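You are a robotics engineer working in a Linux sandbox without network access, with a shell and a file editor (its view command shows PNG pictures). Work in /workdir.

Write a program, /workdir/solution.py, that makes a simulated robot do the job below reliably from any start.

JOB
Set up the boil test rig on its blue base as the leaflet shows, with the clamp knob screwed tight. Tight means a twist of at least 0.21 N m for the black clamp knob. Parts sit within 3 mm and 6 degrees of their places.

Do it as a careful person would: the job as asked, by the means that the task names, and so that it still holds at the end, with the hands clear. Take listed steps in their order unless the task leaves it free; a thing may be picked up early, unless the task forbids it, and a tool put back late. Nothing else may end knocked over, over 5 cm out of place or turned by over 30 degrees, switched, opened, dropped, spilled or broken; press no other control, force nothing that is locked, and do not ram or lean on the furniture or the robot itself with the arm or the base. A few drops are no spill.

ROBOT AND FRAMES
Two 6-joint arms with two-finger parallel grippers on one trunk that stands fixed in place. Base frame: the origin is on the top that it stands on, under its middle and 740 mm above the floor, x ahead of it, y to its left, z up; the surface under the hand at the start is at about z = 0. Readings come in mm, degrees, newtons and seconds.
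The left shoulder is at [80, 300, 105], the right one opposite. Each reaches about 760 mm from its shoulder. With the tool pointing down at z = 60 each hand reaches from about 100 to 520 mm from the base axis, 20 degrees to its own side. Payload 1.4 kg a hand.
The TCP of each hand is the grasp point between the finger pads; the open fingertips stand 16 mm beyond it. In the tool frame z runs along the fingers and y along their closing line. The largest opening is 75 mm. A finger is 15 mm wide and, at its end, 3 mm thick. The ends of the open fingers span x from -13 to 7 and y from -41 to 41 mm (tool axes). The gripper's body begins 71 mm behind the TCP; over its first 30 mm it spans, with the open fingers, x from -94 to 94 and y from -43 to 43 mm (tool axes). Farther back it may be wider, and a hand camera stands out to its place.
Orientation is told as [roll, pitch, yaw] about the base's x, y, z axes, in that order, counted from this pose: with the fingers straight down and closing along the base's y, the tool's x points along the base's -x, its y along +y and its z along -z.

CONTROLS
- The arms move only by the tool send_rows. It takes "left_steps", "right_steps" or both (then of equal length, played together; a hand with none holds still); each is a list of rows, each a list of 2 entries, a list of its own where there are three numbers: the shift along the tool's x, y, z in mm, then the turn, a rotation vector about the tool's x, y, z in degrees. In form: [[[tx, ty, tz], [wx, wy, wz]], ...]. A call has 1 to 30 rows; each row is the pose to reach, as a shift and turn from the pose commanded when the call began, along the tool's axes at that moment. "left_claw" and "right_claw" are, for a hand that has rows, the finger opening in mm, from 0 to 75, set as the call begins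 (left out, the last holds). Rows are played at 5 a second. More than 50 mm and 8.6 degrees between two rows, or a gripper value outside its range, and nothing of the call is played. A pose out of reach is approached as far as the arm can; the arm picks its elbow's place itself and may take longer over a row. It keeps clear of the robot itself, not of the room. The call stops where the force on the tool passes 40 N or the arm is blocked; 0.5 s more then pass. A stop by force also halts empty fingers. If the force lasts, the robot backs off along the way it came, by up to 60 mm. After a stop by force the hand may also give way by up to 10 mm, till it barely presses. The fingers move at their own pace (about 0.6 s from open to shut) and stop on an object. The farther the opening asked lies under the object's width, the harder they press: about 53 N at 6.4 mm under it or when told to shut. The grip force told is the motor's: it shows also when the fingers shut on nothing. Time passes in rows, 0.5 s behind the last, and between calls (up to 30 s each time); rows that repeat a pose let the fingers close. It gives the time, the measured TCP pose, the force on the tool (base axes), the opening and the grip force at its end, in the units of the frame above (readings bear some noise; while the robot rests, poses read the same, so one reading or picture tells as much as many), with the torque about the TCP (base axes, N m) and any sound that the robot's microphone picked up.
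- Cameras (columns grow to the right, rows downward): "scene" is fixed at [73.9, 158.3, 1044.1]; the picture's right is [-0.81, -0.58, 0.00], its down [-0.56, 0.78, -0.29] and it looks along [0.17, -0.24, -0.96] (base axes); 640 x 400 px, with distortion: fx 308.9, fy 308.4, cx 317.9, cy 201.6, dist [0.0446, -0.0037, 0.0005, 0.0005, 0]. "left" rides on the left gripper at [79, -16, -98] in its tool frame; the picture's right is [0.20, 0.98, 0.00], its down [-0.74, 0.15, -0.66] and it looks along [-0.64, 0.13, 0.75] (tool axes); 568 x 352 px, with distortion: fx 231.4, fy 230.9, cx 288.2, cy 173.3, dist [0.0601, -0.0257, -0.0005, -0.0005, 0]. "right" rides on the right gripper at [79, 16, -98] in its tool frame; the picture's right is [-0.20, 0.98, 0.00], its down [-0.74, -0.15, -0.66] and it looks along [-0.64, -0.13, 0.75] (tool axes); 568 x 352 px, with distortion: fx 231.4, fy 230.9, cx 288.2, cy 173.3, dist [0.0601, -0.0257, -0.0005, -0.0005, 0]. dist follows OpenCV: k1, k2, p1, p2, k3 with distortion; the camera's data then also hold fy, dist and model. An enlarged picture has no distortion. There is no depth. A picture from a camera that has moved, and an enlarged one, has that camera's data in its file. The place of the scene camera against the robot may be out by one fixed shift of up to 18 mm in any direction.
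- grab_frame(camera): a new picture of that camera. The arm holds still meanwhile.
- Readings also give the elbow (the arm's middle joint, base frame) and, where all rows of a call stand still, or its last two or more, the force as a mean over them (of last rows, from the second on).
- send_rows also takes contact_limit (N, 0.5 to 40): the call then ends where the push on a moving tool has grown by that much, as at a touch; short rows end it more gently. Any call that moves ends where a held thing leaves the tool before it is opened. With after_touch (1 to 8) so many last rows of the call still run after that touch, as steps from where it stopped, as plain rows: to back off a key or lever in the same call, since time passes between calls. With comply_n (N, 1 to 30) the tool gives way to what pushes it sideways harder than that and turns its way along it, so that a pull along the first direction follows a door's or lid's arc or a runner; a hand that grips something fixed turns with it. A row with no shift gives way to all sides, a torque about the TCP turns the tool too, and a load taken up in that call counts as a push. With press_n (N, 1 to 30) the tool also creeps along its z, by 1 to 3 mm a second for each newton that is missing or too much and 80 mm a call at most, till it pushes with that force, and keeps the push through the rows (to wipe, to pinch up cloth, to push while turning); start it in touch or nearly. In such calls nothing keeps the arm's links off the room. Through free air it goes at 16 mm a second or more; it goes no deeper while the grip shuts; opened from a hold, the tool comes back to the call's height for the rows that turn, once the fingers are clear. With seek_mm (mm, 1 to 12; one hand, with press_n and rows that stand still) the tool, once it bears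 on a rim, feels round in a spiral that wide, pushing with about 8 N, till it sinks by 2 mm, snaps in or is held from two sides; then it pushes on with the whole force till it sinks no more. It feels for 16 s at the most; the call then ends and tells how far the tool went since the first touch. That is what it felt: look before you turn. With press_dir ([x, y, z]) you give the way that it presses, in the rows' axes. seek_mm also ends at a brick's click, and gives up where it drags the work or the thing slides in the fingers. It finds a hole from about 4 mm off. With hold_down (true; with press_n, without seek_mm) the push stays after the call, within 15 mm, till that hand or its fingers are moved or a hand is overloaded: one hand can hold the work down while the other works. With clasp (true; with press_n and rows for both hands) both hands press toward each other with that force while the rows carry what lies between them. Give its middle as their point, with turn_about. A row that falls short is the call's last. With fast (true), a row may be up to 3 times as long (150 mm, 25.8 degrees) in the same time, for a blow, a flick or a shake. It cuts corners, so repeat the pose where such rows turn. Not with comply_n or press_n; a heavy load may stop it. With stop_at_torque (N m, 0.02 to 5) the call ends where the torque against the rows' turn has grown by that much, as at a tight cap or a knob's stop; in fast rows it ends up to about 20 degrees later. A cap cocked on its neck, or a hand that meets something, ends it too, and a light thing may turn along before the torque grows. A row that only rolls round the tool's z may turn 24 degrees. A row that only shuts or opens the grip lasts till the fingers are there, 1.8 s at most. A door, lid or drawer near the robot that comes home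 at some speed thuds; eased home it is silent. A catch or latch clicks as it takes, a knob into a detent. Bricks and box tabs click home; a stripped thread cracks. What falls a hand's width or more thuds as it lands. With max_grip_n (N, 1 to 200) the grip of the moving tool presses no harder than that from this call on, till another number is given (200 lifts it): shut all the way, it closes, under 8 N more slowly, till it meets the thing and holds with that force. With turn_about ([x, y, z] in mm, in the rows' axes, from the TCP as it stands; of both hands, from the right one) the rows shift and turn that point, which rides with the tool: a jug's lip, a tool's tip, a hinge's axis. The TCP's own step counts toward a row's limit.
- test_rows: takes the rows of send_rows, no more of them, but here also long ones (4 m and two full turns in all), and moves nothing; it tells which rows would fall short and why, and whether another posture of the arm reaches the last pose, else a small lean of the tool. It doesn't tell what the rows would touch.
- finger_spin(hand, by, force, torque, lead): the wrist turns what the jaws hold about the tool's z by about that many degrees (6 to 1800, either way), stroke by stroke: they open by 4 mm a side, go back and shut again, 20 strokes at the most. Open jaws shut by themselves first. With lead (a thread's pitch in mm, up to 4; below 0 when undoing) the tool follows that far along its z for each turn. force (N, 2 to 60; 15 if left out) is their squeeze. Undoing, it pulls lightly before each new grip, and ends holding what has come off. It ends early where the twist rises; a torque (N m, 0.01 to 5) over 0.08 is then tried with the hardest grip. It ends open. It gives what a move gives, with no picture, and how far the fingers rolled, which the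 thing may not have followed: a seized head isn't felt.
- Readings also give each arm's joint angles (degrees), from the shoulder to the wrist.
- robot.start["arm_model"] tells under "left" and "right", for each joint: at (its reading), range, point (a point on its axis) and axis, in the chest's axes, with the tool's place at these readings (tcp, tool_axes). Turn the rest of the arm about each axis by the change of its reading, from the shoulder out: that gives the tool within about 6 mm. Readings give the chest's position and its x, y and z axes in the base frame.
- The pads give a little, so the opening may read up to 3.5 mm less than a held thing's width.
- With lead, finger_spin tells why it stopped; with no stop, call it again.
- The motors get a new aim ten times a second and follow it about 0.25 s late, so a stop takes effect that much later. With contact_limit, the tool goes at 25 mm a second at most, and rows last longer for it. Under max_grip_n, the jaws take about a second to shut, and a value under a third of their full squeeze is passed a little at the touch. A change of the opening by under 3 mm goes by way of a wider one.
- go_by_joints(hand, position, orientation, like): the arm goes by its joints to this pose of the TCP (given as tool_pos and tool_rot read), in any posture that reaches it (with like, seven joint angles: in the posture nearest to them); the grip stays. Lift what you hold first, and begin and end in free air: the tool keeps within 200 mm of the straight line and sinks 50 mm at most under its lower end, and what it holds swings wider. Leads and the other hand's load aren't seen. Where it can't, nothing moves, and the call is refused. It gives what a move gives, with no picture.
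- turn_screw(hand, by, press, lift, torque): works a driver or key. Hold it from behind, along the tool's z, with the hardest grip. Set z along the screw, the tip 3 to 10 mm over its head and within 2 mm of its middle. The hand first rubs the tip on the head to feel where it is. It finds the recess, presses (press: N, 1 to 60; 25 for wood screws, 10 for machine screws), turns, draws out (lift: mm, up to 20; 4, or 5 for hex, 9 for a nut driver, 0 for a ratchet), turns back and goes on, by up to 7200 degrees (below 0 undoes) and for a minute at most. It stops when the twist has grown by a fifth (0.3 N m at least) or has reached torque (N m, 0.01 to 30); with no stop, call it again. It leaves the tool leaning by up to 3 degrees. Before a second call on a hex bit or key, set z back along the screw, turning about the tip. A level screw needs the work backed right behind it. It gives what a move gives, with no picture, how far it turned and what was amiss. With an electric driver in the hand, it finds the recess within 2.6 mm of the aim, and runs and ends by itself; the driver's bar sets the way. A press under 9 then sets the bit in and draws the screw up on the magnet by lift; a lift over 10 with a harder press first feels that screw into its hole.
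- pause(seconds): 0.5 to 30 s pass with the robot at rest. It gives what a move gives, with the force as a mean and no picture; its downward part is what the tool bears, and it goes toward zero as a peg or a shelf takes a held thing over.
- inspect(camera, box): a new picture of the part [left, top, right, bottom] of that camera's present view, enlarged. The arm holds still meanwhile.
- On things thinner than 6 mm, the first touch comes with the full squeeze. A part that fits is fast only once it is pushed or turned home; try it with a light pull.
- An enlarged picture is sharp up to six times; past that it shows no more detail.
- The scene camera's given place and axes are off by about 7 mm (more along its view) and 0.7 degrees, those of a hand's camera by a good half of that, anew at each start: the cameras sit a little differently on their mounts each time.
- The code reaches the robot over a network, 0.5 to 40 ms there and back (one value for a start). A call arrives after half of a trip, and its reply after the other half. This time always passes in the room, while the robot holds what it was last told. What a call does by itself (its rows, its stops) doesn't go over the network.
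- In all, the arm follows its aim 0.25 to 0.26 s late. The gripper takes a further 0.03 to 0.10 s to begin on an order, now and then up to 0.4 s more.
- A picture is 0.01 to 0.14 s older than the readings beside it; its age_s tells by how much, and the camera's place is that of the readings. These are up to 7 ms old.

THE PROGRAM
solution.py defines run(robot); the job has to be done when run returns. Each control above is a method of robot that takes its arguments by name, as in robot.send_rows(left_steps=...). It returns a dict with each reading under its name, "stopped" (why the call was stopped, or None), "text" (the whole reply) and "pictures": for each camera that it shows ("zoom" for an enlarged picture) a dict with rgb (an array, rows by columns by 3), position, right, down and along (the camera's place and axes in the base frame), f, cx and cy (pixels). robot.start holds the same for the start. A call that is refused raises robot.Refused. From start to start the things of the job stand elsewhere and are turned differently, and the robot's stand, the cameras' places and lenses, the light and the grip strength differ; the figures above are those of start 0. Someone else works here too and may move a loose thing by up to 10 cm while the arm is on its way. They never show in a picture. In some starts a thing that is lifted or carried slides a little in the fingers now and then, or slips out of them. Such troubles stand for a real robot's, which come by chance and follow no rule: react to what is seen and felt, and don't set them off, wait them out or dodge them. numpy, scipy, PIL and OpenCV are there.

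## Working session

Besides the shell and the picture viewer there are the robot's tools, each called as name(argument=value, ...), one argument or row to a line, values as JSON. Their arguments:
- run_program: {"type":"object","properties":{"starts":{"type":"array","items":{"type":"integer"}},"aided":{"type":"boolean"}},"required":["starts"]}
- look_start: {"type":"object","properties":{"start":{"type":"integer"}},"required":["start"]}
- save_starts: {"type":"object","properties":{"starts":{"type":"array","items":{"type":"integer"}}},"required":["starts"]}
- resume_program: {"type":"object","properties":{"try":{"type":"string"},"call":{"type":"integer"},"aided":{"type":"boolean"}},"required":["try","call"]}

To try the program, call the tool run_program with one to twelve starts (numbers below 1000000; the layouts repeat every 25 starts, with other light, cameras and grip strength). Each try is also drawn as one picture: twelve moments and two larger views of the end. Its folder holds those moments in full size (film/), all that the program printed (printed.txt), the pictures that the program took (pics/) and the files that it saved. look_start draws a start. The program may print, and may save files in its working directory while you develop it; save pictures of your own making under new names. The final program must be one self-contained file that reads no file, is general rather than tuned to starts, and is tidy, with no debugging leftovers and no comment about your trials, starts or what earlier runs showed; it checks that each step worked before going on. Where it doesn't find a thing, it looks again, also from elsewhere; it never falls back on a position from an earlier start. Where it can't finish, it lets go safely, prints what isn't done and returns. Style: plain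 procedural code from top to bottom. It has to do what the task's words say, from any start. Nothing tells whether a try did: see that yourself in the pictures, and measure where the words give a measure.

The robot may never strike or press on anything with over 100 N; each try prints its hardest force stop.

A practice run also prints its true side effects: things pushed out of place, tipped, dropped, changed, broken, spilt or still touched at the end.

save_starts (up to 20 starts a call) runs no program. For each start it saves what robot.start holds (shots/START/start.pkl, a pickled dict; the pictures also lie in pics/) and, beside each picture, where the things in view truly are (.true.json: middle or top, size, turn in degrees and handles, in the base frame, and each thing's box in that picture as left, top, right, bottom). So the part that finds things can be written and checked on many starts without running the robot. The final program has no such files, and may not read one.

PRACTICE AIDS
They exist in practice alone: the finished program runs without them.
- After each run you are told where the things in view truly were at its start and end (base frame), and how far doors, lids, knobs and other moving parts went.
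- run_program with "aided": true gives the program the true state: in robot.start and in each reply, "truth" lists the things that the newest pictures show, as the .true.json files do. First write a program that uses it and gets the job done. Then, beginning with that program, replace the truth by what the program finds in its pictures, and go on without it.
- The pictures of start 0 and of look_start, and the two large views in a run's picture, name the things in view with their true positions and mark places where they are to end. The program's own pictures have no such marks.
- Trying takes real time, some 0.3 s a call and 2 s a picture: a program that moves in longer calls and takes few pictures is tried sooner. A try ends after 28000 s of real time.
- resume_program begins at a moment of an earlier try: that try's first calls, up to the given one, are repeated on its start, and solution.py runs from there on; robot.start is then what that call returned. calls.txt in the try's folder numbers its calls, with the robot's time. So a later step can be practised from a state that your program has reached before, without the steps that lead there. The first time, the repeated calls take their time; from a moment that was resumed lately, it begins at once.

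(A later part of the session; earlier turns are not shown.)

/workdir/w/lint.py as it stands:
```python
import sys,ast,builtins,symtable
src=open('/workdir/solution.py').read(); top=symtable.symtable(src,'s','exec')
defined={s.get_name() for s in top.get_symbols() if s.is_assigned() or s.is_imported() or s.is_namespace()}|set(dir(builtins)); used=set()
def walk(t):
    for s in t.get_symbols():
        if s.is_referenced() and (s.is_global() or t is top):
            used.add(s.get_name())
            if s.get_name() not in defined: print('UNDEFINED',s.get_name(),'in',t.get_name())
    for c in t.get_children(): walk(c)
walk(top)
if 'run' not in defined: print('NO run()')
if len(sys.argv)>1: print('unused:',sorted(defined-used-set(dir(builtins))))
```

```bash
cd /workdir && cat src/d_parts.py src/e_space.py src/f_motion.py
```

```text
# ---------------------------------------------------------------- the parts
# Each kind has a mesh to see it by, blocks to keep clear of, and grips as (point, heading, width, merit).

def block(centre, half, corner=0.0, R=np.eye(3)):
    return pose(centre, R), np.array(half, float), corner


def box(low, high):
    return block(np.add(low, high) / 2, np.subtract(high, low) / 2)


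def drum(radius, bottom, top, at=(0, 0)):
    return block([*at, (bottom + top) / 2], [radius, radius, (top - bottom) / 2], radius)


def moved(T, blocks):
    return [(T @ P, half, corner) for P, half, corner in blocks]


def grips(width, heights, along=(0,), headings=(0,), merit=0.0):
    """The first height holds best; each one after it is a little worse."""
    return [(np.array([x, 0.0, z]), h, width, merit - 0.5 * i) for i, z in enumerate(heights) for x in along for h in headings]


def skin_of(shape, spacing):
    """Points along a shape's sharp edges, about that far apart."""
    a, b = shape["V"][shape["ends"][shape["fold"]]].transpose(1, 0, 2)
    points = np.vstack([np.linspace(u, v, 2 + int(2 * norm(u - v) / spacing)) for u, v in zip(a, b)])
    return points[np.unique(np.floor(points / spacing), axis=0, return_index=True)[1]]


def kind(name, solids, blocks=(), holds=(), turns=1, flips=False, rests=(0,), colour=None, sharp=0.85):
    """turns: how often it maps on itself about its axis (24 when round); rests: the tilts that it can lie at."""
    shape = mesh(*solids, sharp=sharp)
    same = pose(R=spin(Z, np.arange(turns) * 360.0 / turns))
    return Record(name=name, shape=shape, blocks=list(blocks), grips=list(holds), turns=turns, rests=rests, colour=colour,
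                  same=np.concatenate([same, same @ pose(R=turn(Y * 180))]) if flips else same,
                  middle=shape["middle"], radius=shape["radius"], skin=skin_of(shape, 7.0))


def sleeve(half):
    return square([(9.3, -half), (11.5, -half), (11.5, half), (9.3, half), (7.6, half - 1.8), (7.6, 1.8 - half)], closed=True)


def slot(at, across):
    profile = [(47.2, 1.8, 14), (50.1, 4.85, 14), (50.1, 4.85, 28), (49, 2.7, 28), (47.2, 1.8, 26)]
    return prism([(b, a, z) if across else (a, b, z) for a, b, z in profile], at, closed=True)


ROUND = 24
STOVE, POST, BACK_SLOT, SIDE_SLOT = (-5, 22), (-5, -68), (55, 22), (-5, 88)

BASE_SOLIDS = [
    prism([(67 - back, 100 - back, z) for back, z in ((1.4, 4.3), (0.4, 4.7), (0, 5.7), (0, 12.5), (0.4, 13.5), (1.4, 13.9))]),
    lathe([(29.2, 14), (31.5, 14), (31.5, 17.5), (30.2, 17.5), (29.2, 16.5)], STOVE, closed=True),
    square([(7, 14), (7, 166.3), (4.5, 171.5)], POST), lathe([(3.7, 171.5), (3.7, 185), (2.7, 186)], POST, sides=16),
    slot(SIDE_SLOT, False), slot(BACK_SLOT, True)]
BASE = kind("blue base", BASE_SOLIDS,
            [box((-67, -100, 0), (67, 100, 14)), drum(32, 14, 18, STOVE), box((-12, -75, 14), (2, -61, 171)),
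             drum(4, 171, 186, POST), box((-55, 83, 14), (45, 93, 28)), box((50, -28, 14), (60, 72, 28))])
BENCH = mesh(*BASE_SOLIDS, prism([(150, 380, -9), (150, 380, 0)], (30, 0)))
TILE = kind("heat tile", [lathe([(26.5, -7), (28, -5.5), (28, 6.5), (27.5, 7), (22.2, 7), (21.2, 6), (21.2, 0.5)])],
            [drum(28, -7, 7)], grips(56, (3, 4.5, 6, 7.5)), ROUND, rests=(0, 90, 180))
BURNER = kind("burner", [lathe([(19, -11), (20, -10), (20, 9.5), (18.5, 11), (13.5, 11), (12, 9.5), (12, -7)])],
              [drum(20, -11, 11)], grips(40, (3, 5, 7, 9)), ROUND, rests=(0, 90, 180))
WICK = kind("wick", [lathe([(10, -15), (11, -14), (11, 14), (10, 15)])],
            [drum(11, -15, 15)], grips(22, (8, 10.5, 12, 13.5)), ROUND, True, (0, 90))
SIMMER = kind("simmer ring", [lathe([(21.5, -6), (23, -6), (23, 5), (22, 6), (13.1, 6), (13.1, 2), (21.5, 2)], closed=True)],
              [drum(23, -6, 6)], grips(46, (1.5, 3, 4.5, 6)), ROUND, rests=(0, 90, 180))
SPACER = kind("spacer", [sleeve(29.5)], [block((0, 0, 0), (11.5, 11.5, 29.5))], grips(23, (19, 23, 26)), 4, True, (0, 90))
POT_RING = kind("pot ring", [
    sleeve(10), prism([(23.5, 6, -10), (23.5, 6, 2)], (34.9, 0)),
    lathe([(21.5, -10), (33, -10), (33, 2), (30.5, 2), (29.5, 1), (29.5, -7.5), (21.5, -7.5)], (90, 0), closed=True)],
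    [block((0, 0, 0), (11.5, 11.5, 10)), box((11, -6, -10), (58, 6, 2)), drum(33, -10, 2, (90, 0))],
    grips(23, (2, 5), headings=(0, 180)) + grips(12, (-2.5, 0, 2), (22, 34, 46), (0, 180), -0.5)
    + grips(66, (-2.5, 0), (90,), range(0, 360, 20), -2), rests=(0, 180))
POT = kind("pot", [lathe([(26, -25), (28, -23), (28, 25), (26.5, 25), (26.5, -23)])],
           [drum(28, -25, 25)], grips(56, (14, 18)), ROUND, rests=(0, 90, 180))
LID = kind("lid", [lathe([(23.5, -8.5), (25, -3), (29, -3), (29, 0), (13, 0), (13, 8.5), (9, 8.5), (7.5, 7), (7.5, -8.5)], closed=True)],
           [drum(25, -8.5, -3), drum(29, -3, 0), drum(13, 0, 8.5)],
           grips(26, (6, 7.5, 9, 10.5)) + grips(58, (-1.5, 1), merit=-4), ROUND, rests=(0, 90, 180))
BUNG = kind("bung", [lathe([(6.8, -8.5), (7.4, -0.4), (11, -0.4), (11, 8.5), (6.3, 8.5), (3.9, 4), (3.9, -8.5)], closed=True)],
            [drum(7.4, -8.5, -0.4), drum(11, -0.4, 8.5)], grips(22, (4, 6, 7.5, 9, 10.5)) + grips(22, (2, 0.5), merit=-1),
            ROUND, rests=(0, 90, 180))
PROBE_ARM = kind("probe arm", [
    sleeve(10), prism([(35.5, 6, -5), (35.5, 6, 5.5)], (46.9, 0)),
    lathe([(3, -4), (9, -4), (9, 8), (5.4, 8), (3, 4)], (90, 0), closed=True, sides=24)],
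    [block((0, 0, 0), (11.5, 11.5, 10)), box((11, -6, -5), (82, 6, 6)), drum(9, -4, 8, (90, 0))],
    grips(23, (2, 5), headings=(0, 180)) + grips(12, (0, 2.5), (24, 40, 60), (0, 180), -0.5), rests=(0, 180))
KNOB = kind("knob", [lathe([(10, -11), (10, -3), (15.5, -3), (15.5, 10), (14.5, 11)])],
            [drum(10, -11, -3), drum(16, -3, 11)], grips(32, (4, 6, 8)), ROUND, rests=(0, 90, 180))
THERMOMETER = kind("thermometer", [lathe([(0.5, -44), (2, -39), (2, 32), (21, 32), (21, 44)])],
                   [drum(2, -44, 32), drum(21, 32, 44)], grips(42, (38, 40)), ROUND, rests=(90, 75, 180))
SCREEN = kind("draft screen", [prism([(43, 1, -45), (46, 1, -42), (46, 1, 42), (43, 1, 45)])],
              [block((0, 0, 0), (46, 1, 45))], grips(2, (33, 38), (0, -20, 20, -36, 36)), 2, rests=(0,))
LEAFLET = kind("leaflet", [placed(pose(R=turn(Y * 27)), prism([(0.5, 210, 0), (0.5, 210, 297)]))],
               [block((69, 0, 132), (4, 212, 150), R=turn(Y * 27)), box((20, -212, 0), (193, 212, 30))])

# The bench's fixed furniture, from the point on the board under the middle of the blue base.
BOARD = box((-120, -380, -9), (180, 380, 0))
FURNITURE = [box((104, 124, 0), (118, 226, 15)), box((104, 249, 0), (118, 351, 15)), drum(14, 0, 43, (120, -340)),
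             box((405, -1500, 0), (900, 1500, 900)), box((-900, 605, 0), (900, 900, 900)), box((-900, -1500, 650), (900, 1500, 900))]

PARTS = [TILE, BURNER, WICK, SIMMER, SPACER, POT_RING, SPACER, POT, LID, BUNG, PROBE_ARM, KNOB, THERMOMETER, SCREEN, SCREEN]


# ---------------------------------------------------------------- the robot's body and the room around it
# The robot is a set of balls (x, y, z, radius); all that it must keep clear of is a list of blocks.

def beads(a, b, radius, count):
    return np.column_stack([np.linspace(a, b, count), np.full(count, float(radius))])


FINGER_SECTIONS = np.array([(16, -5, -0.45, 2.25), (-10.6, -29, 0.4, 7.1), (-27, -42, 1.2, 14), (-49, -85, 2.3, 23), (-64, -95, 2.5, 26)])
PINCH = np.array([1.0, 0.0, 10.0])
WIDEST = 75.0


def finger_beads(z):
    back, inner, outer = (np.interp(-z, -FINGER_SECTIONS[:, 0], column) for column in FINGER_SECTIONS.T[1:])
    r = (outer - inner) / 2
    return beads((7 - r, inner + r, z), (back + r, inner + r, z), r, 2 + int((7 - back - 2 * r) / max(1.7 * r, 4.5)))


FINGER_BALLS = np.vstack([finger_beads(z) for z in (14.6, 10, 5, -1, -8, -16, -25, -36, -48, -60)])
PALM_BALLS = np.vstack([beads((x, -32, -72), (x, 32, -72), 21, 4) for x in (-78, -55, -32, -9)]
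                       + [beads((x, -42, -60), (x, 42, -60), 7, 8) for x in (-91, 4)]
                       + [beads((-44, 0, -100), (-44, 0, -190), 33, 4)])
LINK_BALLS = {1: beads((0, 0, 150), (0, 0, 264), 50, 4), 2: beads((5, 0, 50), (215, 0, 60), 47, 6),
              3: np.array([(0, 0, 0, 46), (35, 0, 45, 38), (74, 0, 56, 42), (74, 0, 0, 38.0)])}
MAST = [drum(52, 0, 48, (-5, 0)), drum(40, 48, 130, (-10, 0)), block((-88, 0, 330), (28, 28, 250), 28, turn(-Y * 18.6)),
        box((-220, -90, 560), (-30, 90, 800))]
FOOT_BLOCKS = [box((-40, -102, 0), (38, 102, 7)), drum(46, 0, 150, (6, 0))]
TABLE = box((-2000, -2000, -500), (2000, 2000, 0))


def gripper_mesh(opening):
    finger = loft([[(7, opening / 2 + outer, z), (back, opening / 2 + outer, z), (back, opening / 2 + inner, z),
                    (7, opening / 2 + inner, z)] for z, back, inner, outer in FINGER_SECTIONS[::-1]])
    other = finger[0] * [1, -1, 1], finger[1][:, ::-1]
    return mesh(finger, other, prism([(52, 48, -88), (52, 48, -56)], (-43, 0)), lathe([(30, -200), (30, -88)], (-44, 0), sides=8))


def hand_balls(arm, opening):
    """The fingers, and the palm with its camera, in the tool's frame."""
    finger = FINGER_BALLS + [0, opening / 2, 0, 0]
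    camera = arm.given_mount[:3, 3] - 13 * arm.given_mount[:3, 2]
    return [np.vstack([finger, finger * [1, -1, 1, 1]]),
            np.vstack([PALM_BALLS, beads((-14, 0, -120), camera - 8 * Z, 11, 8), [(*camera, 21)]])]


def link_balls(frames):
    return np.concatenate([apply(frames[k], balls[:, :3]) for k, balls in LINK_BALLS.items()], -2), \
        np.concatenate([balls[:, 3] for balls in LINK_BALLS.values()])


def arm_blocks(arm, q, opening=WIDEST):
    """An arm in that posture, as something for the other arm to keep clear of."""
    frames = chain(arm.foot, q)
    half = opening / 2
    palm = [box((-95, -half - 28, -92), (10, half + 28, -30)), box((-45, -half - 15, -30), (8, half + 15, 17)),
            drum(32, -200, -88, (-44, 0)), box((-14, -32, -132), (104, 32, -92))]
    return moved(frames[-1], palm) + [drum(r, p[2] - r, p[2] + r, p[:2]) for p, r in zip(*link_balls(frames))]


def stacked(blocks):
    frames, halves, corners = (np.array(column, np.float32) for column in zip(*blocks))
    return frames[:, :3, 3], frames[:, :3, :3], halves, corners, (np.abs(frames[:, :3, :3]) @ halves[..., None])[..., 0]


def clearance(balls, radii, stack, enough):
    """How far each set of balls (sets x balls x 3) keeps from the stacked blocks, counted up to enough."""
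    centres, axes, halves, corners, extents = stack
    balls, radii = balls.astype(np.float32), np.asarray(radii, np.float32)
    low, high = (balls - radii[..., None]).min(1) - enough, (balls + radii[..., None]).max(1) + enough
    pairs = np.argwhere(((low[:, None] < centres + extents) & (high[:, None] > centres - extents)).all(2))
    least = np.full(len(balls), float(enough))
    for first in range(0, len(pairs), 1000):
        i, k = pairs[first:first + 1000].T
        out = np.abs((balls[i] - centres[k, None]) @ axes[k]) - halves[k, None]
        a, b, up = out[..., 0] + corners[k, None], out[..., 1] + corners[k, None], out[..., 2]
        flat = np.sqrt(np.maximum(a, 0) ** 2 + np.maximum(b, 0) ** 2) + np.minimum(np.maximum(a, b), 0) - corners[k, None]
        far = np.sqrt(np.maximum(flat, 0) ** 2 + np.maximum(up, 0) ** 2) + np.minimum(np.maximum(flat, up), 0)
        np.minimum.at(least, i, (far - radii).min(1))
    return least


def arm_clearance(arm, q, groups, stack, enough):
    """How far the arm and the groups of balls on its tool keep from the blocks, in each posture."""
    frames = chain(arm.foot, q)
    sets = [link_balls(frames)] + [(apply(frames[-1], group[:, :3]), group[:, 3]) for group in groups]
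    return np.min([clearance(balls, radii, stack, enough) for balls, radii in sets], 0)


def supports(job):
    return [TABLE] + (moved(job.base.pose, [BOARD]) if job.base.pose is not None else [])


def obstacles(job, *without):
    """All that stands on or around the bench, the arms aside."""
    blocks = MAST + [b for arm in job.arms.values() for b in moved(arm.foot, FOOT_BLOCKS)]
    blocks += moved(job.base.pose, FURNITURE) if job.base.pose is not None else []
    for thing in job.things:
        if thing.pose is not None and not thing.held and not any(thing is other for other in without):
            blocks += moved(thing.pose, thing.kind.blocks)
    return blocks


def other_arm(job, arm):
    return job.arms["left" if arm.hand == "right" else "right"]


# ---------------------------------------------------------------- paths

SWEEP = np.array([7.0, 7.0, 6.0, 4.5, 3.5, 2.5])
MARGIN = 14.0


def sweep(a, b):
    """About how many millimetres the hand sweeps between two postures."""
    return np.linalg.norm((a - b) * SWEEP, axis=-1)


def find_path(job, arm, start, goal, groups, stack):
    """Postures from start to goal with free straight ways between them; the margin may be less near the ends."""
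    ends = np.array([start, goal])
    at_ends = arm_clearance(arm, ends, groups, stack, MARGIN)
    least_reach = min(LEAST_WRIST_REACH, wrist_reach(ends).min() - 2)

    def free(q):
        need = np.minimum((at_ends + 0.12 * sweep(q[:, None], ends)).min(1), MARGIN) - 1
        return (arm_clearance(arm, q, groups, stack, MARGIN) >= need) & (wrist_reach(q) >= least_reach)

    def passable(a, b):
        return free(np.linspace(a, b, 3 + int(sweep(a, b) / 14))[1:-1]).all()

    if passable(start, goal):
        return ends
    for count in (120, 300):
        mix, tuck = job.dice.uniform(-0.3, 1.3, (count, 1)).clip(0, 1), job.dice.uniform(0, 1, (count, 1)) ** 2
        nodes = start + mix * (goal - start)
        nodes += tuck * (arm.home - nodes) * [0, 1, 1, 0.5, 0.5, 0] + job.dice.normal(size=(count, 6)) * 50 / SWEEP
        nodes = np.clip(nodes, LOWEST + 8, HIGHEST - 8)
        nodes = np.vstack([ends, nodes[free(nodes)]])
        lengths, sound = sweep(nodes[:, None], nodes) + 30, set()
        lengths[0, 1] = lengths[1, 0] = np.inf
        for _ in range(count):
            before = dijkstra(lengths, indices=1, return_predecessors=True)[1]
            if before[0] < 0:
                break
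            route = [0]
            while route[-1] != 1:
                route.append(before[route[-1]])
            for a, b in zip(route, route[1:]):
                if (a, b) not in sound and not passable(nodes[a], nodes[b]):
                    lengths[a, b] = lengths[b, a] = np.inf
                    break
                sound.add((a, b))
            else:
                return nodes[route]
    raise Trouble(f"no free way for the {arm.hand} arm")


# ---------------------------------------------------------------- moving the arms
# The readings are off by what calibration finds: the joints' offsets and their sag, the true place of the
# arm's foot and the camera's seat. Plans are made in true postures and turned into read ones to be played.

OFFSETS, SAG, FOOT_SEAT, CAMERA_SEAT = slice(0, 6), slice(6, 12), slice(12, 18), slice(18, 24)
USUAL_ERROR = np.array([0.0] * 6 + [0, 0.04, 0.12, 0.3, 0.65, 0] + [0.0] * 12)
ERROR_SPREAD = np.array([0.4, 0.6, 0.8, 3.5, 2, 3] + [0.001, 0.03, 0.05, 0.2, 0.3, 0.001]
                        + [20, 12, 8, 1, 1.5, 1] + [4.0] * 3 + [0.4] * 3)
JOINT_PLAY = np.array([0, 0.16, 0, 0, 0.12, 0])
STICTION = np.array([0.05, 0.12, 0.14, 0.65, 0.5, 0.5])
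OVER_LOOSE_PARTS = box((-2000, -2000, -500), (2000, 2000, 62))
NARROW = 10.0


def joint_errors(error, q):
    load = weight_torques(q)
    return error[OFFSETS] + error[SAG] * load + JOINT_PLAY * np.tanh(load / 0.05)


def true_foot(arm, error):
    return FOOT[arm.hand] @ nudge(error[FOOT_SEAT], np.zeros(3))


def true_tool(arm, error, q):
    return chain(true_foot(arm, error), q + joint_errors(error, q))[-1]


def read_joints(job, arm):
    return joint_reading(arm.hand, job.reading)


def tool_pose(job, arm):
    return true_tool(arm, arm.error, read_joints(job, arm))


def reach(arm, T):
    return solve_joints(arm.foot, T, arm.error[OFFSETS])


def posture(job, arm):
    q = read_joints(job, arm)
    return q + joint_errors(arm.error, q)


def as_read(arm, q):
    return q - joint_errors(arm.error, q - joint_errors(arm.error, q))


def opening_of(job, arm):
    return job.reading[arm.hand + "_grip_width"]


def play(job, arm, aims, claw=None, **options):
    """Send the joints through the aims; tells whether they got through without a stop."""
    if claw is not None:
        options[arm.hand + "_claw"] = float(np.clip(claw, 0, WIDEST))
    aims = np.clip(aims, LOWEST - 1.5, HIGHEST + 1.5)
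    aims = np.vstack([np.linspace(arm.aim, aims[0], 2 + int(sweep(arm.aim, aims[0]) / 25))[1:-1], aims])
    for first in range(0, len(aims), 30):
        part = aims[first:first + 30]
        poses = chain(FOOT[arm.hand], np.vstack([arm.aim, part]))[-1]
        rows = [[step[:3, 3].tolist(), rotvec_of(step[:3, :3]).tolist()] for step in inverse(poses[0]) @ poses[1:]]
        job.reading = job.robot.send_rows(**{arm.hand + "_steps": rows}, **options)
        if job.reading["stopped"]:
            arm.aim, arm.way = read_joints(job, arm), np.zeros(6)
            return False
        arm.aim = part[-1]
    return True


def paced(q, mm, degrees):
    """Pick rows from a fine run of postures, starting and ending gently."""
    poses = chain(np.eye(4), q)[-1]
    turns = np.linalg.norm(rotvec_of(poses[1:, :3, :3] @ np.swapaxes(poses[:-1, :3, :3], 1, 2)), axis=1)
    shifts = np.linalg.norm(np.diff(poses[:, :3, 3], axis=0), axis=1)
    cost = np.cumsum(np.max([shifts / mm, turns / degrees, np.abs(np.diff(q, axis=0)).max(1) / 9], 0))
    shares = np.cumsum([0.45] + [1.0] * math.ceil(cost[-1] - 0.8) + [0.35])
    return q[[*np.minimum(np.searchsorted(cost, shares / shares[-1] * cost[-1]) + 1, len(q) - 1)[:-1], -1]]


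def tool_groups(arm, opening):
    """The balls that ride on the tool, with those of what it holds."""
    load = [np.column_stack([apply(arm.hold, arm.load.kind.skin), np.full(len(arm.load.kind.skin), 3.0)])] if arm.load else []
    return hand_balls(arm, opening) + load


def transit_stack(job, arm):
    other = other_arm(job, arm)
    return stacked([OVER_LOOSE_PARTS] + obstacles(job) + arm_blocks(other, posture(job, other), opening_of(job, other)))


def travel(job, arm, goal, claw=None):
    """Go to a posture through free air, above all that may lie loose."""
    groups = tool_groups(arm, max(opening_of(job, arm), claw or 0))
    route = find_path(job, arm, posture(job, arm), goal, groups, transit_stack(job, arm))
    fine = as_read(arm, np.vstack([np.linspace(a, b, 3 + int(sweep(a, b) / 2)) for a, b in zip(route, route[1:])]))
    aims = paced(fine, *((30, 6) if arm.load else (40, 7.2)))
    done = play(job, arm, np.vstack([aims, aims[-1]]), claw)
    arm.way = np.clip((route[-1] - route[-2]) / (2 * STICTION), -1, 1)
    if not done or sweep(read_joints(job, arm), aims[-1]) > 30:
        raise Trouble(f"the {arm.hand} arm was stopped on its way: {job.reading['stopped']}")


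def go_home(job, arm):
    if sweep(posture(job, arm), arm.home) > 40:
        travel(job, arm, arm.home)


def glide(job, arm, T, step=20.0, point=PINCH, rest=0, **options):
    """Move the tool straight to a true pose.

    The aim keeps its lead and leaps the stiction of a joint that turns back. A wrist joint that would turn back
    by only a little stays put, and the three big joints bring the point to its place instead.
    """
    now = tool_pose(job, arm)
    count = max(1, math.ceil(max(np.divide(gap(now, T), (step, min(step / 2.5, 5))))))
    path = reach(arm, np.array([between(now, T, k / count) for k in range(count + 1)]))[0]
    move = path[-1] - path[0]
    spared = np.where((move * arm.way <= 0) & (np.abs(move) < 1.1 * STICTION) & (np.arange(6) > 2), -move, 0)
    slopes = (apply(chain(arm.foot, path[-1] + 0.01 * np.eye(6))[-1], point) - apply(T, point)).T / 0.01
    spared[:3] = -np.linalg.solve(slopes[:, :3], slopes @ spared)
    aims, aim = [], arm.aim
    for change in np.diff(as_read(arm, path), axis=0) + spared / count:
        way = np.clip(arm.way + change / (0.5 * STICTION), -1, 1)
        aim, arm.way = aim + change + STICTION * (way - arm.way), way
        aims.append(aim)
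    return play(job, arm, np.array(aims + aims[-1:] * rest), **options)
```

```bash
cd /workdir && cat src/g_view.py src/h_survey.py exp/log.py exp/wrap.py exp/e9.py mk.sh w/dev.py
```

```text
# ---------------------------------------------------------------- taking pictures

def camera_pose(arm, error, q):
    return true_tool(arm, error, q) @ arm.given_mount @ nudge(error[CAMERA_SEAT], np.zeros(3))


def look(job, arm, points=None):
    """A picture from this hand's camera, enlarged to the points if any are given."""
    q, size = read_joints(job, arm), arm.lens["size"]
    C = camera_pose(arm, arm.error, q)
    middle, half = size / 2, size / 2
    if points is not None:
        flat = (project(arm.lens, apply(inverse(C), points)) - arm.lens["centre"]).clip(-size, size) / arm.lens["f"]
        uv = flat * (1 + arm.bulge * (flat ** 2).sum(1, keepdims=True).clip(0, 0.6)) * arm.lens["f"] + arm.lens["centre"]
        half = np.clip((np.ptp(uv, axis=0) / size).max(), 1 / 5.5, 1) * size / 2
        middle = np.clip((uv.min(0) + uv.max(0)) / 2, half, size - half)
    frame = [int(round(v)) for v in (*(middle - half), *(middle + half))]
    pic = picture_of(job.robot.inspect(camera=arm.hand, box=frame)["pictures"]["zoom"])
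    grippers = [(gripper_mesh(opening_of(job, a)), tool_pose(job, a)) for a in job.arms.values()]
    return {**pic, "pose": C, "joints": q, "arm": arm, "grippers": grippers}


def corners_around(centre, half):
    return np.array(centre) + np.array(half) * [(x, y, z) for x in (-1, 1) for y in (-1, 1) for z in (-1, 1)]


def outlooks(arm, dice):
    """A stock of postures that hold the camera over the bench, with the camera's pose from the foot in each."""
    q = dice.uniform((-115, -70, -60, -10, -72, -110), (115, 75, 75, 81, 72, 110), (60000, 6))
    T = np.vstack([chain(arm.foot, part)[-1] for part in np.split(q, 6)])
    C = T @ arm.given_mount
    keep = (T[:, 2, 3] > 95) & (C[:, 2, 3] > 110) & (C[:, 2, 3] < 530) & (C[:, 2, 2] < 0.15) & (C[:, 0, 3] > 20) & (T[:, 0, 3] < 640)
    keep &= wrist_reach(q) > LEAST_WRIST_REACH + 15
    return q[keep], (inverse(arm.foot) @ C[keep]).astype(np.float32)


def in_the_open(lens, points):
    """Which points lie in the picture and clear of the nearly shut fingers?"""
    u, v = np.moveaxis(project(lens, points) - lens["centre"], -1, 0) / lens["f"]
    return in_frame(lens, points, 14) & ((v < -0.2) | (np.abs(u) > 0.3 + 0.75 * v))


def in_sight(eye, points, stack):
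    """Which points does no block hide from the eye?"""
    ways = eye - points
    steps = np.arange(14, np.linalg.norm(ways, axis=1).min() - 40, 9.0)
    return clearance(points[:, None] + steps[:, None] * unit(ways)[:, None], np.full(len(steps), 3.0), stack, 1.0) > 0


def best_views(job, arms, points, liking, without=None, keep_off=(), margin=MARGIN, checks=40):
    """Free postures that show the points, as (arm, posture), best first; liking rates postures and eyes."""
    rated = []
    for arm in arms:
        q, C = arm.outlooks[0], arm.foot.astype(np.float32) @ arm.outlooks[1]
        shown = in_the_open(arm.lens, (points - C[:, None, :3, 3]) @ C[:, :3, :3]).mean(1)
        score = 6 * shown + liking(arm, q, C[:, :3, 3]) - sweep(q, posture(job, arm)) / 1500
        best = np.argsort(-score)[:600]
        other = other_arm(job, arm)
        rest = arm_blocks(other, other.home if len(arms) > 1 else posture(job, other), opening_of(job, other)) + list(keep_off)
        room = arm_clearance(arm, q[best], hand_balls(arm, NARROW), stacked([OVER_LOOSE_PARTS] + obstacles(job) + rest), margin)
        for k in best[room >= margin][:checks]:
            stack = stacked(obstacles(job, without) + rest + arm_blocks(arm, q[k])[4:])
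            rated.append((score[k] + 6 * in_sight(C[k, :3, 3], points, stack).mean(), arm, q[k]))
    return [(arm, q) for _, arm, q in sorted(rated, key=lambda entry: -entry[0])]


def take_view(job, views, clear_other=True):
    """Go to the first of the views that there is a way to; gives the arm."""
    for arm, q in views[:4]:
        try:
            if clear_other:
                go_home(job, other_arm(job, arm))
            if sweep(q, posture(job, arm)) > 20:
                travel(job, arm, q, NARROW)
            return arm
        except Trouble:
            continue
    raise Trouble("no place to look from")


def elevation(ways):
    return np.degrees(np.arcsin(unit(ways)[..., 2]))


def ground_view(pic, z, xs, ys):
    """The picture's tones laid on a level grid, and where it shows that grid."""
    spots = apply(inverse(pic["pose"]), np.stack([*np.meshgrid(xs, ys, indexing="ij"), np.full((len(xs), len(ys)), z)], -1))
    return sample(pic["tone"], project(pic, spots)), in_frame(pic, spots, 1)


def sight_of(job, pic, *without):
    """What fit_pose needs of a picture: also the things that may stand in the way."""
    blockers = [(t.kind.shape, t.pose) for t in job.things if t.pose is not None and not any(t is w for w in without)]
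    return pic, pic["pose"], blockers + pic["grippers"]


def slid(pic, T, middle, pixels):
    """The pose swung about the camera so that its middle moves by these pixels."""
    seen = apply(inverse(pic["pose"]) @ T, middle)
    swing = np.degrees(np.cross(unit(seen), unit(seen + np.append(pixels, 0) * seen[2] / pic["f"])))
    return turned(T, pic["pose"][:3, :3] @ swing, pic["pose"][:3, 3])


# ---------------------------------------------------------------- the blue base and calibration

BOARD_TOP = 9.0
# Straight ahead of the shoulder, pointing down, the fingertips lie within millimetres of their reading.
WORK_POSTURES = np.array([(0, 25, -16, 81, 0, 0), (0, -2, 30, 62, 0, 0)], float)


def fit_base(pics, T, pixels):
    """The base's pose near T as these pictures from one place show it, the share of edges found and their information."""
    sights = [(pic, pic["pose"], pic["grippers"]) for pic in pics]
    shifts = best_shifts(pics[0], BASE.shape, inverse(pics[0]["pose"]) @ T, pixels, 3 if pixels > 50 else 2, 2)
    fits = [fit_pose(BASE.shape, slid(pics[0], T, BASE.middle, shift), sights[:1], held_by(15, 4), (14, 8, 4, 2.5), 500)
            for _, shift in shifts]
    T, share, _ = max(fits, key=lambda fit: fit[1], default=(T, 0.0, None))
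    T, _, told = fit_pose(BENCH, T, sights, held_by(15, 4), (6, 3.5, 2), 1200)
    return T, share, told


def spot_base(pic):
    """Look for a blue plate of the right size on a ground of another colour; gives its pose or None."""
    xs, ys = np.arange(40, 700, 6.0), np.arange(-620, 620, 6.0)
    tone, shown = ground_view(pic, BOARD_TOP + 14, xs, ys)
    blue = np.where(shown, tone[..., 2] - tone[..., 0], np.median((tone[..., 2] - tone[..., 0])[shown])).astype(np.float32)
    u, v = np.mgrid[-25:26, -25:26] * 6.0
    guesses = []
    for yaw in range(0, 180, 12):
        c, s = heading(yaw)[:2]
        out = np.maximum(np.abs(c * u + s * v) - 67, np.abs(c * v - s * u) - 100)
        inside, around = out < 0, (out > 0) & (out < 28)
        score = cv2.filter2D(blue, -1, (inside / inside.sum() - around / around.sum()).astype(np.float32))
        i, j = np.unravel_index(score.argmax(), score.shape)
        guesses.append((score[i, j], xs[i], ys[j], yaw))
    fits = [fit_base([pic], pose((x, y, BOARD_TOP), turn(Z * (yaw + flip))), 14)
            for _, x, y, yaw in sorted(guesses)[-3:] for flip in (0, 90, 180, 270)]
    T, share, _ = max(fits, key=lambda fit: fit[1])
    return T if share > 0.56 else None


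def add_sighting(job, pic, T, told):
    """Keep where a picture showed the base, and work out anew the arms' errors and the base's place."""
    doubt = np.linalg.inv(told + held_by(20, 5)) + np.diag([0.5] * 3 + [0.12] * 3) ** 2
    pic["arm"].sightings.append((pic["joints"], inverse(pic["pose"]) @ T, np.linalg.cholesky(np.linalg.inv(doubt)).T))
    arms = [arm for arm in job.arms.values() if arm.sightings]
    data = [[np.array(column) for column in zip(*arm.sightings)] for arm in arms]
    middle = BENCH["middle"]

    def misses(x):
        base, seen_off, usual_off = pose((*x[:2], BOARD_TOP), turn(Z * x[2])), [], []
        for arm, error, (q, seen, weight) in zip(arms, x[3:].reshape(len(arms), -1), data):
            off = inverse(camera_pose(arm, error, q) @ seen) @ base
            seen_off.append((weight @ np.hstack([apply(off, middle) - middle, rotvec_of(off[:, :3, :3])])[..., None])[..., 0])
            tips_off = true_tool(arm, error, WORK_POSTURES) - chain(FOOT[arm.hand], WORK_POSTURES)[-1]
            usual_off += [(error - USUAL_ERROR) / ERROR_SPREAD, tips_off[:, :3, 3].ravel() / 4]
        return np.concatenate([np.vstack(seen_off).ravel()] + usual_off)

    x = np.concatenate([job.base.pose[:2, 3], [bearing(job.base.pose[:3, 0])], *(arm.error for arm in arms)])
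    count = sum(len(arm.sightings) for arm in arms)
    for round_number in range(5):
        miss = misses(x)
        slopes = np.column_stack([misses(x + 0.01 * step) - miss for step in np.eye(len(x))]) / 0.01
        weight = np.ones(len(miss))
        if round_number > 1:
            weight[:6 * count] = np.repeat(1 / np.sqrt(1 + (miss[:6 * count].reshape(-1, 6) ** 2).mean(1) / 2), 6)
        x -= np.linalg.lstsq(slopes * weight[:, None], miss * weight, rcond=None)[0]
    job.base.pose = pose((*x[:2], BOARD_TOP), turn(Z * x[2]))
    for arm, error in zip(arms, x[3:].reshape(len(arms), -1)):
        arm.error, arm.foot = error, true_foot(arm, error)


def find_base(job):
    """Look over the bench from high up, from one place after another, till the blue base shows."""
    for x, y in ((320, 0), (320, 250), (320, -250), (200, 0), (450, 0)):
        middle = np.array([x, y, 0.0])

        def liking(arm, q, eyes):
            lowest = np.minimum(eyes[:, 2], chain(arm.foot, q)[-1][:, 2, 3])
            return elevation(eyes - middle) / 30 - (lowest < 320) * 9 - (eyes[:, 0] > 330) * 9

        arm = take_view(job, best_views(job, list(job.arms.values()), corners_around(middle, (130, 280, 0)), liking, margin=40))
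        T = spot_base(look(job, arm))
        if T is not None:
            job.base.pose = pose((*T[:2, 3], BOARD_TOP), turn(Z * bearing(T[:3, 0])))
            return arm
    raise Trouble("the blue base was not found")


def calibrate(job, arm, wanted=7):
    """See the base from postures as unlike as can be, first from safely high up."""
    for _ in range(2 * wanted):
        known = len(arm.sightings)
        if known >= wanted:
            return
        points = apply(job.base.pose, [(x, y, 5) for x in (-75, 75) for y in (-108, 108)] + [(*POST, 100), (*POST, 180)])

        def liking(_, q, eyes):
            ways, tips = eyes - points[:4].mean(0), chain(arm.foot, q)[-1][:, :3, 3]
            fresh = np.min([np.linalg.norm((q - seen) / (25, 25, 25, 25, 35, 70), axis=1) for seen in arm.visited] or [0], 0)
            risky = (tips[:, 2] < (300 if known < 2 else 170)) | (tips[:, 0] > job.base.pose[0, 3] + 110)
            return np.minimum(fresh, 3) * 0.6 - np.abs(np.linalg.norm(ways, axis=1) - 330) / 250 - (elevation(ways) < 32) * 3 - risky * 9

        take_view(job, best_views(job, [arm], points, liking, job.base, margin=40 if known < 2 else 22, checks=6))
        arm.visited.append(posture(job, arm))
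        pics = [look(job, arm, points.mean(0) + (1.6 if known < 2 else 1.15) * (points - points.mean(0))), look(job, arm)]
        T, share, told = fit_base(pics, job.base.pose, pics[0]["f"] * (0.22 if known < 2 else 0.05))
        if share > 0.56:
            add_sighting(job, pics[0], T, told)
    if len(arm.sightings) < 4:
        raise Trouble(f"the {arm.hand} camera could not be calibrated")


def new_job(robot):
    dice = np.random.default_rng(0)
    arms = {}
    for hand, side in zip(HANDS, (1, -1)):
        shot, aim = robot.start["pictures"][hand], joint_reading(hand, robot.start)
        C = pose(shot["position"], Rotation.from_matrix(np.column_stack([shot["right"], shot["down"], shot["along"]])).as_matrix())
        arms[hand] = Record(hand=hand, aim=aim, way=np.zeros(6), foot=FOOT[hand], error=USUAL_ERROR.copy(), sightings=[], visited=[],
                            given_mount=inverse(chain(FOOT[hand], aim)[-1]) @ C,
                            lens={key: picture_of(shot)[key] for key in ("f", "centre", "size")}, bulge=shot["dist"][0],
                            home=np.array([side * 12.0, -44, 20, 68, 0, 0]), load=None, hold=None)
        arms[hand].outlooks = outlooks(arms[hand], dice)
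    things = [Record(kind=kind, pose=None, held=False, seated=False) for kind in [BASE, LEAFLET] + PARTS]
    return Record(robot=robot, reading=robot.start, arms=arms, dice=dice, things=things, base=things[0], leaflet=things[1], parts=things[2:])


def raise_hands(job):
    """Lean each arm back from where it stands, which lifts its hand, and then fold it."""
    for arm in job.arms.values():
        q = posture(job, arm)
        play(job, arm, paced(as_read(arm, np.linspace(q, q - [0, 22, 0, 0, 0, 0], 80)), 40, 7))
        go_home(job, arm)


def bench_spots(job):
    """A grid over the part of the table where loose things can lie."""
    spots = np.array([(x, y, 15.0) for x in range(-10, 640, 25) for y in range(-600, 601, 25)]) + job.base.pose[1, 3] * Y
    near = np.min([np.linalg.norm(spots - foot[:3, 3], axis=1) for foot in FOOT.values()], 0) < 600
    return spots[near & (clearance(spots[:, None], [0.0], stacked(obstacles(job, *job.parts)), 20) > 12)]


def survey(job, spots, done, side=0 * X):
    """Look over the spots, view by view, till done() holds; side tilts the choice of views to one side."""
    while len(spots) and not done():
        apart = np.linalg.norm(spots[:, None] - spots, axis=2)
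        middle = spots[((apart < 150).sum(1) - np.linalg.norm(spots - job.base.pose[:3, 3], axis=1) / 12).argmax()]
        away = np.linalg.norm(spots - middle, axis=1)

        def liking(arm, q, eyes):
            ways = eyes - middle
            return np.minimum(elevation(ways), 72) / 12 - np.abs(np.linalg.norm(ways, axis=1) - 400) / 100 + 4 * unit(ways) @ side

        try:
            arm = take_view(job, best_views(job, list(job.arms.values()), job.dice.permutation(spots[away < 190])[:24], liking, checks=10))
            seen = scan(job, arm, spots)
        except Trouble:
            seen = away < 80
        spots = spots[~seen & (away > 45)]


def well_seen(job, pic, spots):
    eye, arm = pic["pose"][:3, 3], pic["arm"]
    other = other_arm(job, arm)
    seen = in_the_open(arm.lens, apply(inverse(pic["pose"]), spots)) & (elevation(eye - spots) > 42) & (np.linalg.norm(eye - spots, axis=1) < 560)
    if seen.any():
        blocks = obstacles(job, *job.parts[:-2]) + arm_blocks(other, posture(job, other)) + arm_blocks(arm, posture(job, arm))[4:]
        seen[seen] = in_sight(eye, spots[seen], stacked(blocks))
    return seen

# ---- development logging (not part of the final program)
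import pickle, time, traceback, os
np.set_printoptions(precision=2,suppress=True,linewidth=200)
LOG=[]
def keep(tag,**kw): LOG.append(dict(tag=tag,**kw))
def pack(pic):
    p={k:v for k,v in pic.items() if k in('f','centre','size','pose','joints')}
    p['jpg']=cv2.imencode('.jpg',pic['rgb'],[cv2.IMWRITE_JPEG_QUALITY,97,cv2.IMWRITE_JPEG_SAMPLING_FACTOR,cv2.IMWRITE_JPEG_SAMPLING_FACTOR_444])[1]; p['hand']=pic['arm'].hand
    return p
def state(job):
    return dict(time=job.reading['time'],things=[(t.kind.name,t.pose,t.held,t.seated) for t in job.things],
      arms={h:dict(error=a.error,given_mount=a.given_mount,tool=tool_pose(job,a),opening=opening_of(job,a),hold=a.hold,aim=a.aim,load=a.load and job.things.index(a.load)) for h,a in job.arms.items()})
_look=look
def look(job,arm,*a,**k):
    import sys
    p=_look(job,arm,*a,**k); keep('pic',by=sys._getframe(1).f_code.co_name,pic=pack(p),state=state(job)); p['n']=len(LOG)-1; return p
def save(): pickle.dump(LOG,open('log.pkl','wb'))
def run(robot):
    try: run2(robot)
    finally: save()
def scan(job,arm,spots):
    p=look(job,arm); seen=well_seen(job,p,spots); tiles=[]
    for i in range(3):
        for j in range(3):
            z=job.robot.inspect(camera=arm.hand,box=[i*189,j*117,i*189+190,j*117+118])['pictures']['zoom']
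            tiles.append(dict(f=z['f'],centre=np.array([z['cx'],z['cy']]),jpg=cv2.imencode('.jpg',z['rgb'],[cv2.IMWRITE_JPEG_QUALITY,95,cv2.IMWRITE_JPEG_SAMPLING_FACTOR,cv2.IMWRITE_JPEG_SAMPLING_FACTOR_444])[1]))
    LOG[-1].update(tiles=tiles,spots=spots,seen=seen,reading={k:v for k,v in job.reading.items() if k not in('text','pictures')}); print(seen.sum(),end=' ')
    return seen
def run2(robot):
    job=new_job(robot); raise_hands(job)
    arm=find_base(job)
    for a in (arm,other_arm(job,arm)): calibrate(job,a)
    B=job.base.pose; print('base',B[:2,3],round(bearing(B[:3,0]),2),job.reading['time'])
    keep('cal',s={h:a.sightings for h,a in job.arms.items()},state=state(job))
    job.leaflet.pose=shifted(job.base.pose,[190,-25,-9])
    for t,y in zip(job.parts[-2:],(175,300)): t.pose=B@pose([111,y,45],turn(Z*90))
    survey(job,bench_spots(job),lambda:False); print(job.reading['time'])
#!/bin/bash
cat "$@" > /workdir/solution.py; python /workdir/w/lint.py
import sys,glob,pickle,time,os
for _f in sorted(glob.glob('/workdir/src/[a-y]_*.py')): exec(compile(open(_f).read(),_f,'exec'))
np.set_printoptions(precision=2,suppress=True,linewidth=200)
def load(n,s=None): return pickle.load(open(glob.glob('/workdir/runs/%03d_start%s/log.pkl'%(n,'*' if s is None else s))[0],'rb'))
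def shot(e):
    c,p=list(e['pictures'].items())[0]; p=dict(p); p['rgb']=cv2.imdecode(p['rgb'],1); return p
def campose(p): return pose(p['position'],Rotation.from_matrix(np.array([p['right'],p['down'],p['along']]).T).as_matrix())
def sheet(ims,cols,name='/workdir/w/a.png',size=None):
    size=size or (ims[0].shape[1],ims[0].shape[0])
    ims=[cv2.resize(i,size,interpolation=cv2.INTER_AREA) if (i.shape[1],i.shape[0])!=size else i for i in ims]
    while len(ims)%cols: ims.append(np.zeros_like(ims[0]))
    cv2.imwrite(name,np.vstack([np.hstack(ims[i:i+cols]) for i in range(0,len(ims),cols)])[...,::-1])
def gam(im,g=0.6): return (255*(im/255.)**g).astype(np.uint8)
def overlay(pic,items,scale=1,count=900,g=0.7,blockers=(),text=None,im=None):
    if im is None: im=cv2.resize(gam(pic['rgb'],g),None,fx=scale,fy=scale,interpolation=cv2.INTER_CUBIC)
    for k,(m,T) in enumerate(items):
        P,_,o=visible_edges(pic,m,T,count,blockers)
        for u,oo in zip((project(pic,apply(T,P))+0.5)*scale-0.5,o):
            x,y=int(round(u[0])),int(round(u[1])); im[y,x]=[(255,0,255),(0,255,0),(255,255,0),(0,255,255)][k%4] 
    if text: cv2.putText(im,text,(3,14),0,0.45,(255,255,255),1)
    return im
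def edge_samples(shape,eye,count,sharp=0.85):
    front=(shape["N"]@eye>shape["D"])[shape["sides"]]; outline=front[:,0]!=front[:,1]
    use=np.flatnonzero(outline|(front[:,0]&shape["fold"]))
    a,b=shape["V"][shape["ends"][use]].transpose(1,0,2)
    length=np.linalg.norm(np.cross(b-a,unit(a-eye)),axis=1)+1e-9; total=np.cumsum(length)
    spots=(np.arange(count)+0.5)*total[-1]/count; k=np.searchsorted(total,spots); t=(total[k]-spots)/length[k]
    P=b[k]-t[:,None]*(b-a)[k]; seen=~hidden(shape,eye,P)
    return shape['ends'][use][k][seen],t[seen],P[seen],unit(b-a)[k][seen]
def fit_shape(build,par,free,views,reach=(6,4,3,2,1.5,1.5),count=900,sig=1.5,pp=None):
    """views: list of [T_cam_obj,[pics],blockers]; par dict; updates in place"""
    p0=dict(par)
    for px in reach:
        m=build(par); dV=[]
        for k in free: dV.append((build({**par,k:par[k]+0.01})['V']-m['V'])/0.01)
        dV=np.array(dV); n=len(free); D=[]
        for v in views:
            T=v[0]; rows=[]
            for pic in v[1]:
                e,t,P,W=edge_samples(m,inverse(T)[:3,3],count); keep=in_frame(pic,apply(T,P))
                for o,To in (v[2] if len(v)>2 else []):
                    b=inverse(To); keep&=~hidden(o,b[:3,3],apply(b@T,P))
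                if keep.sum()<5: continue
                e,t,P,W=e[keep],t[keep],P[keep],W[keep]
                uv,ac,al=edge_normals(pic,T,P,W); J=motion_rows(pic,T,P,ac,m['middle'])
                dP=dV[:,e[:,1]]*(1-t)[None,:,None]+dV[:,e[:,0]]*t[None,:,None]
                rows.append((J,np.einsum('kni,ni->nk',dP,J[:,:3]),*edge_candidates(pic,uv,ac,al,math.ceil(max(1.5*px,4)))))
            D.append([np.concatenate(x) for x in zip(*rows)] if rows else None)
        x=np.zeros(n+6*len(views))
        for sp in px*np.array([.8,.8,.65,.5,.5,.5]):
            H=np.eye(len(x))*1e-2; g=np.zeros(len(x)); H[:n,:n]=np.eye(n)/sig**2; g[:n]=-(np.array([par[k]-p0[k] for k in free])+x[:n])/sig**2
            for i,d in enumerate(D):
                if d is None: continue
                idx=np.r_[0:n,n+6*i:n+6*i+6]; J=np.hstack([d[1],d[0]])
                miss,tr=match(d[2],d[3],J@x[idx],sp); w=tr/(3*max(sp,1)**2)
                H[np.ix_(idx,idx)]+=J.T@(J*w[:,None]); g[idx]+=J.T@(w*miss)
                if pp is not None: H[np.ix_(idx[n:],idx[n:])]+=pp; g[idx[n:]]-=pp@x[idx[n:]]
            x+=np.linalg.solve(H,g)
        for i,k in enumerate(free): par[k]+=x[i]
        for i,v in enumerate(views): v[0]=v[0]@nudge(x[n+6*i:n+6*i+6],m['middle'])
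    sd=np.sqrt(np.diag(np.linalg.inv(H)))
    print(' '.join('%s=%.2f(%.2f)'%(k,par[k],s) for k,s in zip(free,sd)))
def swing(pic,T,mid,duv):
    v=apply(T,mid); w=v+np.r_[duv*v[2]/pic['f'],0]; ax=np.cross(unit(v),unit(w))
    return pose(R=turn(np.degrees(ax)))@T
def rough(pic,m,T,px=70,sights=None,prior=None,most=3,shrink=3,reach=(16,10,5,2.5)):
    best=None
    for sc,d in best_shifts(pic,m,T,px,shrink,most):
        r=fit_pose(m,swing(pic,T,m['middle'],d),sights or [(pic,np.eye(4),[])],held_by(15,4) if prior is None else prior,reach)
        if best is None or r[1]>best[1]: best=r
    return best
def joints_of(hand, reading):
    a = reading[hand + "_joint angles"]; m = {'left':-1,'right':1}[hand]
    return np.array([m * a[0], a[1], a[3] - 90, a[4], m * (a[5] - 90), m * a[6]])
def unpack(e):
    p=e['pic']; pic=picture_of(dict(rgb=cv2.imdecode(p['jpg'],1),f=p['f'],cx=p['centre'][0],cy=p['centre'][1]))
    pic.update(pose=p['pose'],joints=p['joints'],hand=p['hand'],grippers=[(gripper_mesh(a['opening']),a['tool']) for a in e['state']['arms'].values()])
    return pic
class Fake:
    """kinematic stand-in"""
    def __init__(s,n):
        s.start=pickle.load(open(f'/workdir/shots/{n}/start.pkl','rb')); s.r={k:v for k,v in s.start.items() if k!='pictures'}; s.calls=0
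    def send_rows(s,**k):
        for h in HANDS:
            if h+'_steps' in k:
                T0=tool_reading(h,s.r); prev=T0; assert len(k[h+'_steps'])<=30
                for t,w in k[h+'_steps']:
                    T=T0@pose(t,turn(w)); g=gap(prev,T); assert g[0]<50 and g[1]<8.6,g; prev=T
                s.r=dict(s.r); s.r[h+'_tool_pos']=T[:3,3]; s.r[h+'_tool_rot']=Rotation.from_matrix(T[:3,:3]@TOOL_DOWN).as_euler('xyz',degrees=True)
                q=solve_joints(FOOT[h],T)[0]; m=-1 if h=='left' else 1; s.r[h+'_joint angles']=[m*q[0],q[1],0,q[2]+90,q[3],m*q[4]+90,m*q[5]]
                if h+'_claw' in k: s.r[h+'_grip_width']=k[h+'_claw']
                s.r['time']+=0.2*len(k[h+'_steps'])+.55
        s.r['stopped']=None; return s.r
    def inspect(s,camera,box): return {'pictures':{'zoom':s.start['pictures'][camera]}}
def use(f): exec(open(f).read().split('\nif __name__')[0],globals())
```

```bash
cd /workdir && ./mk.sh src/[a-h]_*.py exp/log.py exp/wrap.py exp/e9.py && tail -5 solution.py
```

```text
    B=job.base.pose; print('base',B[:2,3],round(bearing(B[:3,0]),2),job.reading['time'])
    keep('cal',s={h:a.sightings for h,a in job.arms.items()},state=state(job))
    job.leaflet.pose=shifted(job.base.pose,[190,-25,-9])
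    for t,y in zip(job.parts[-2:],(175,300)): t.pose=B@pose([111,y,45],turn(Z*90))
    survey(job,bench_spots(job),lambda:False); print(job.reading['time'])
```

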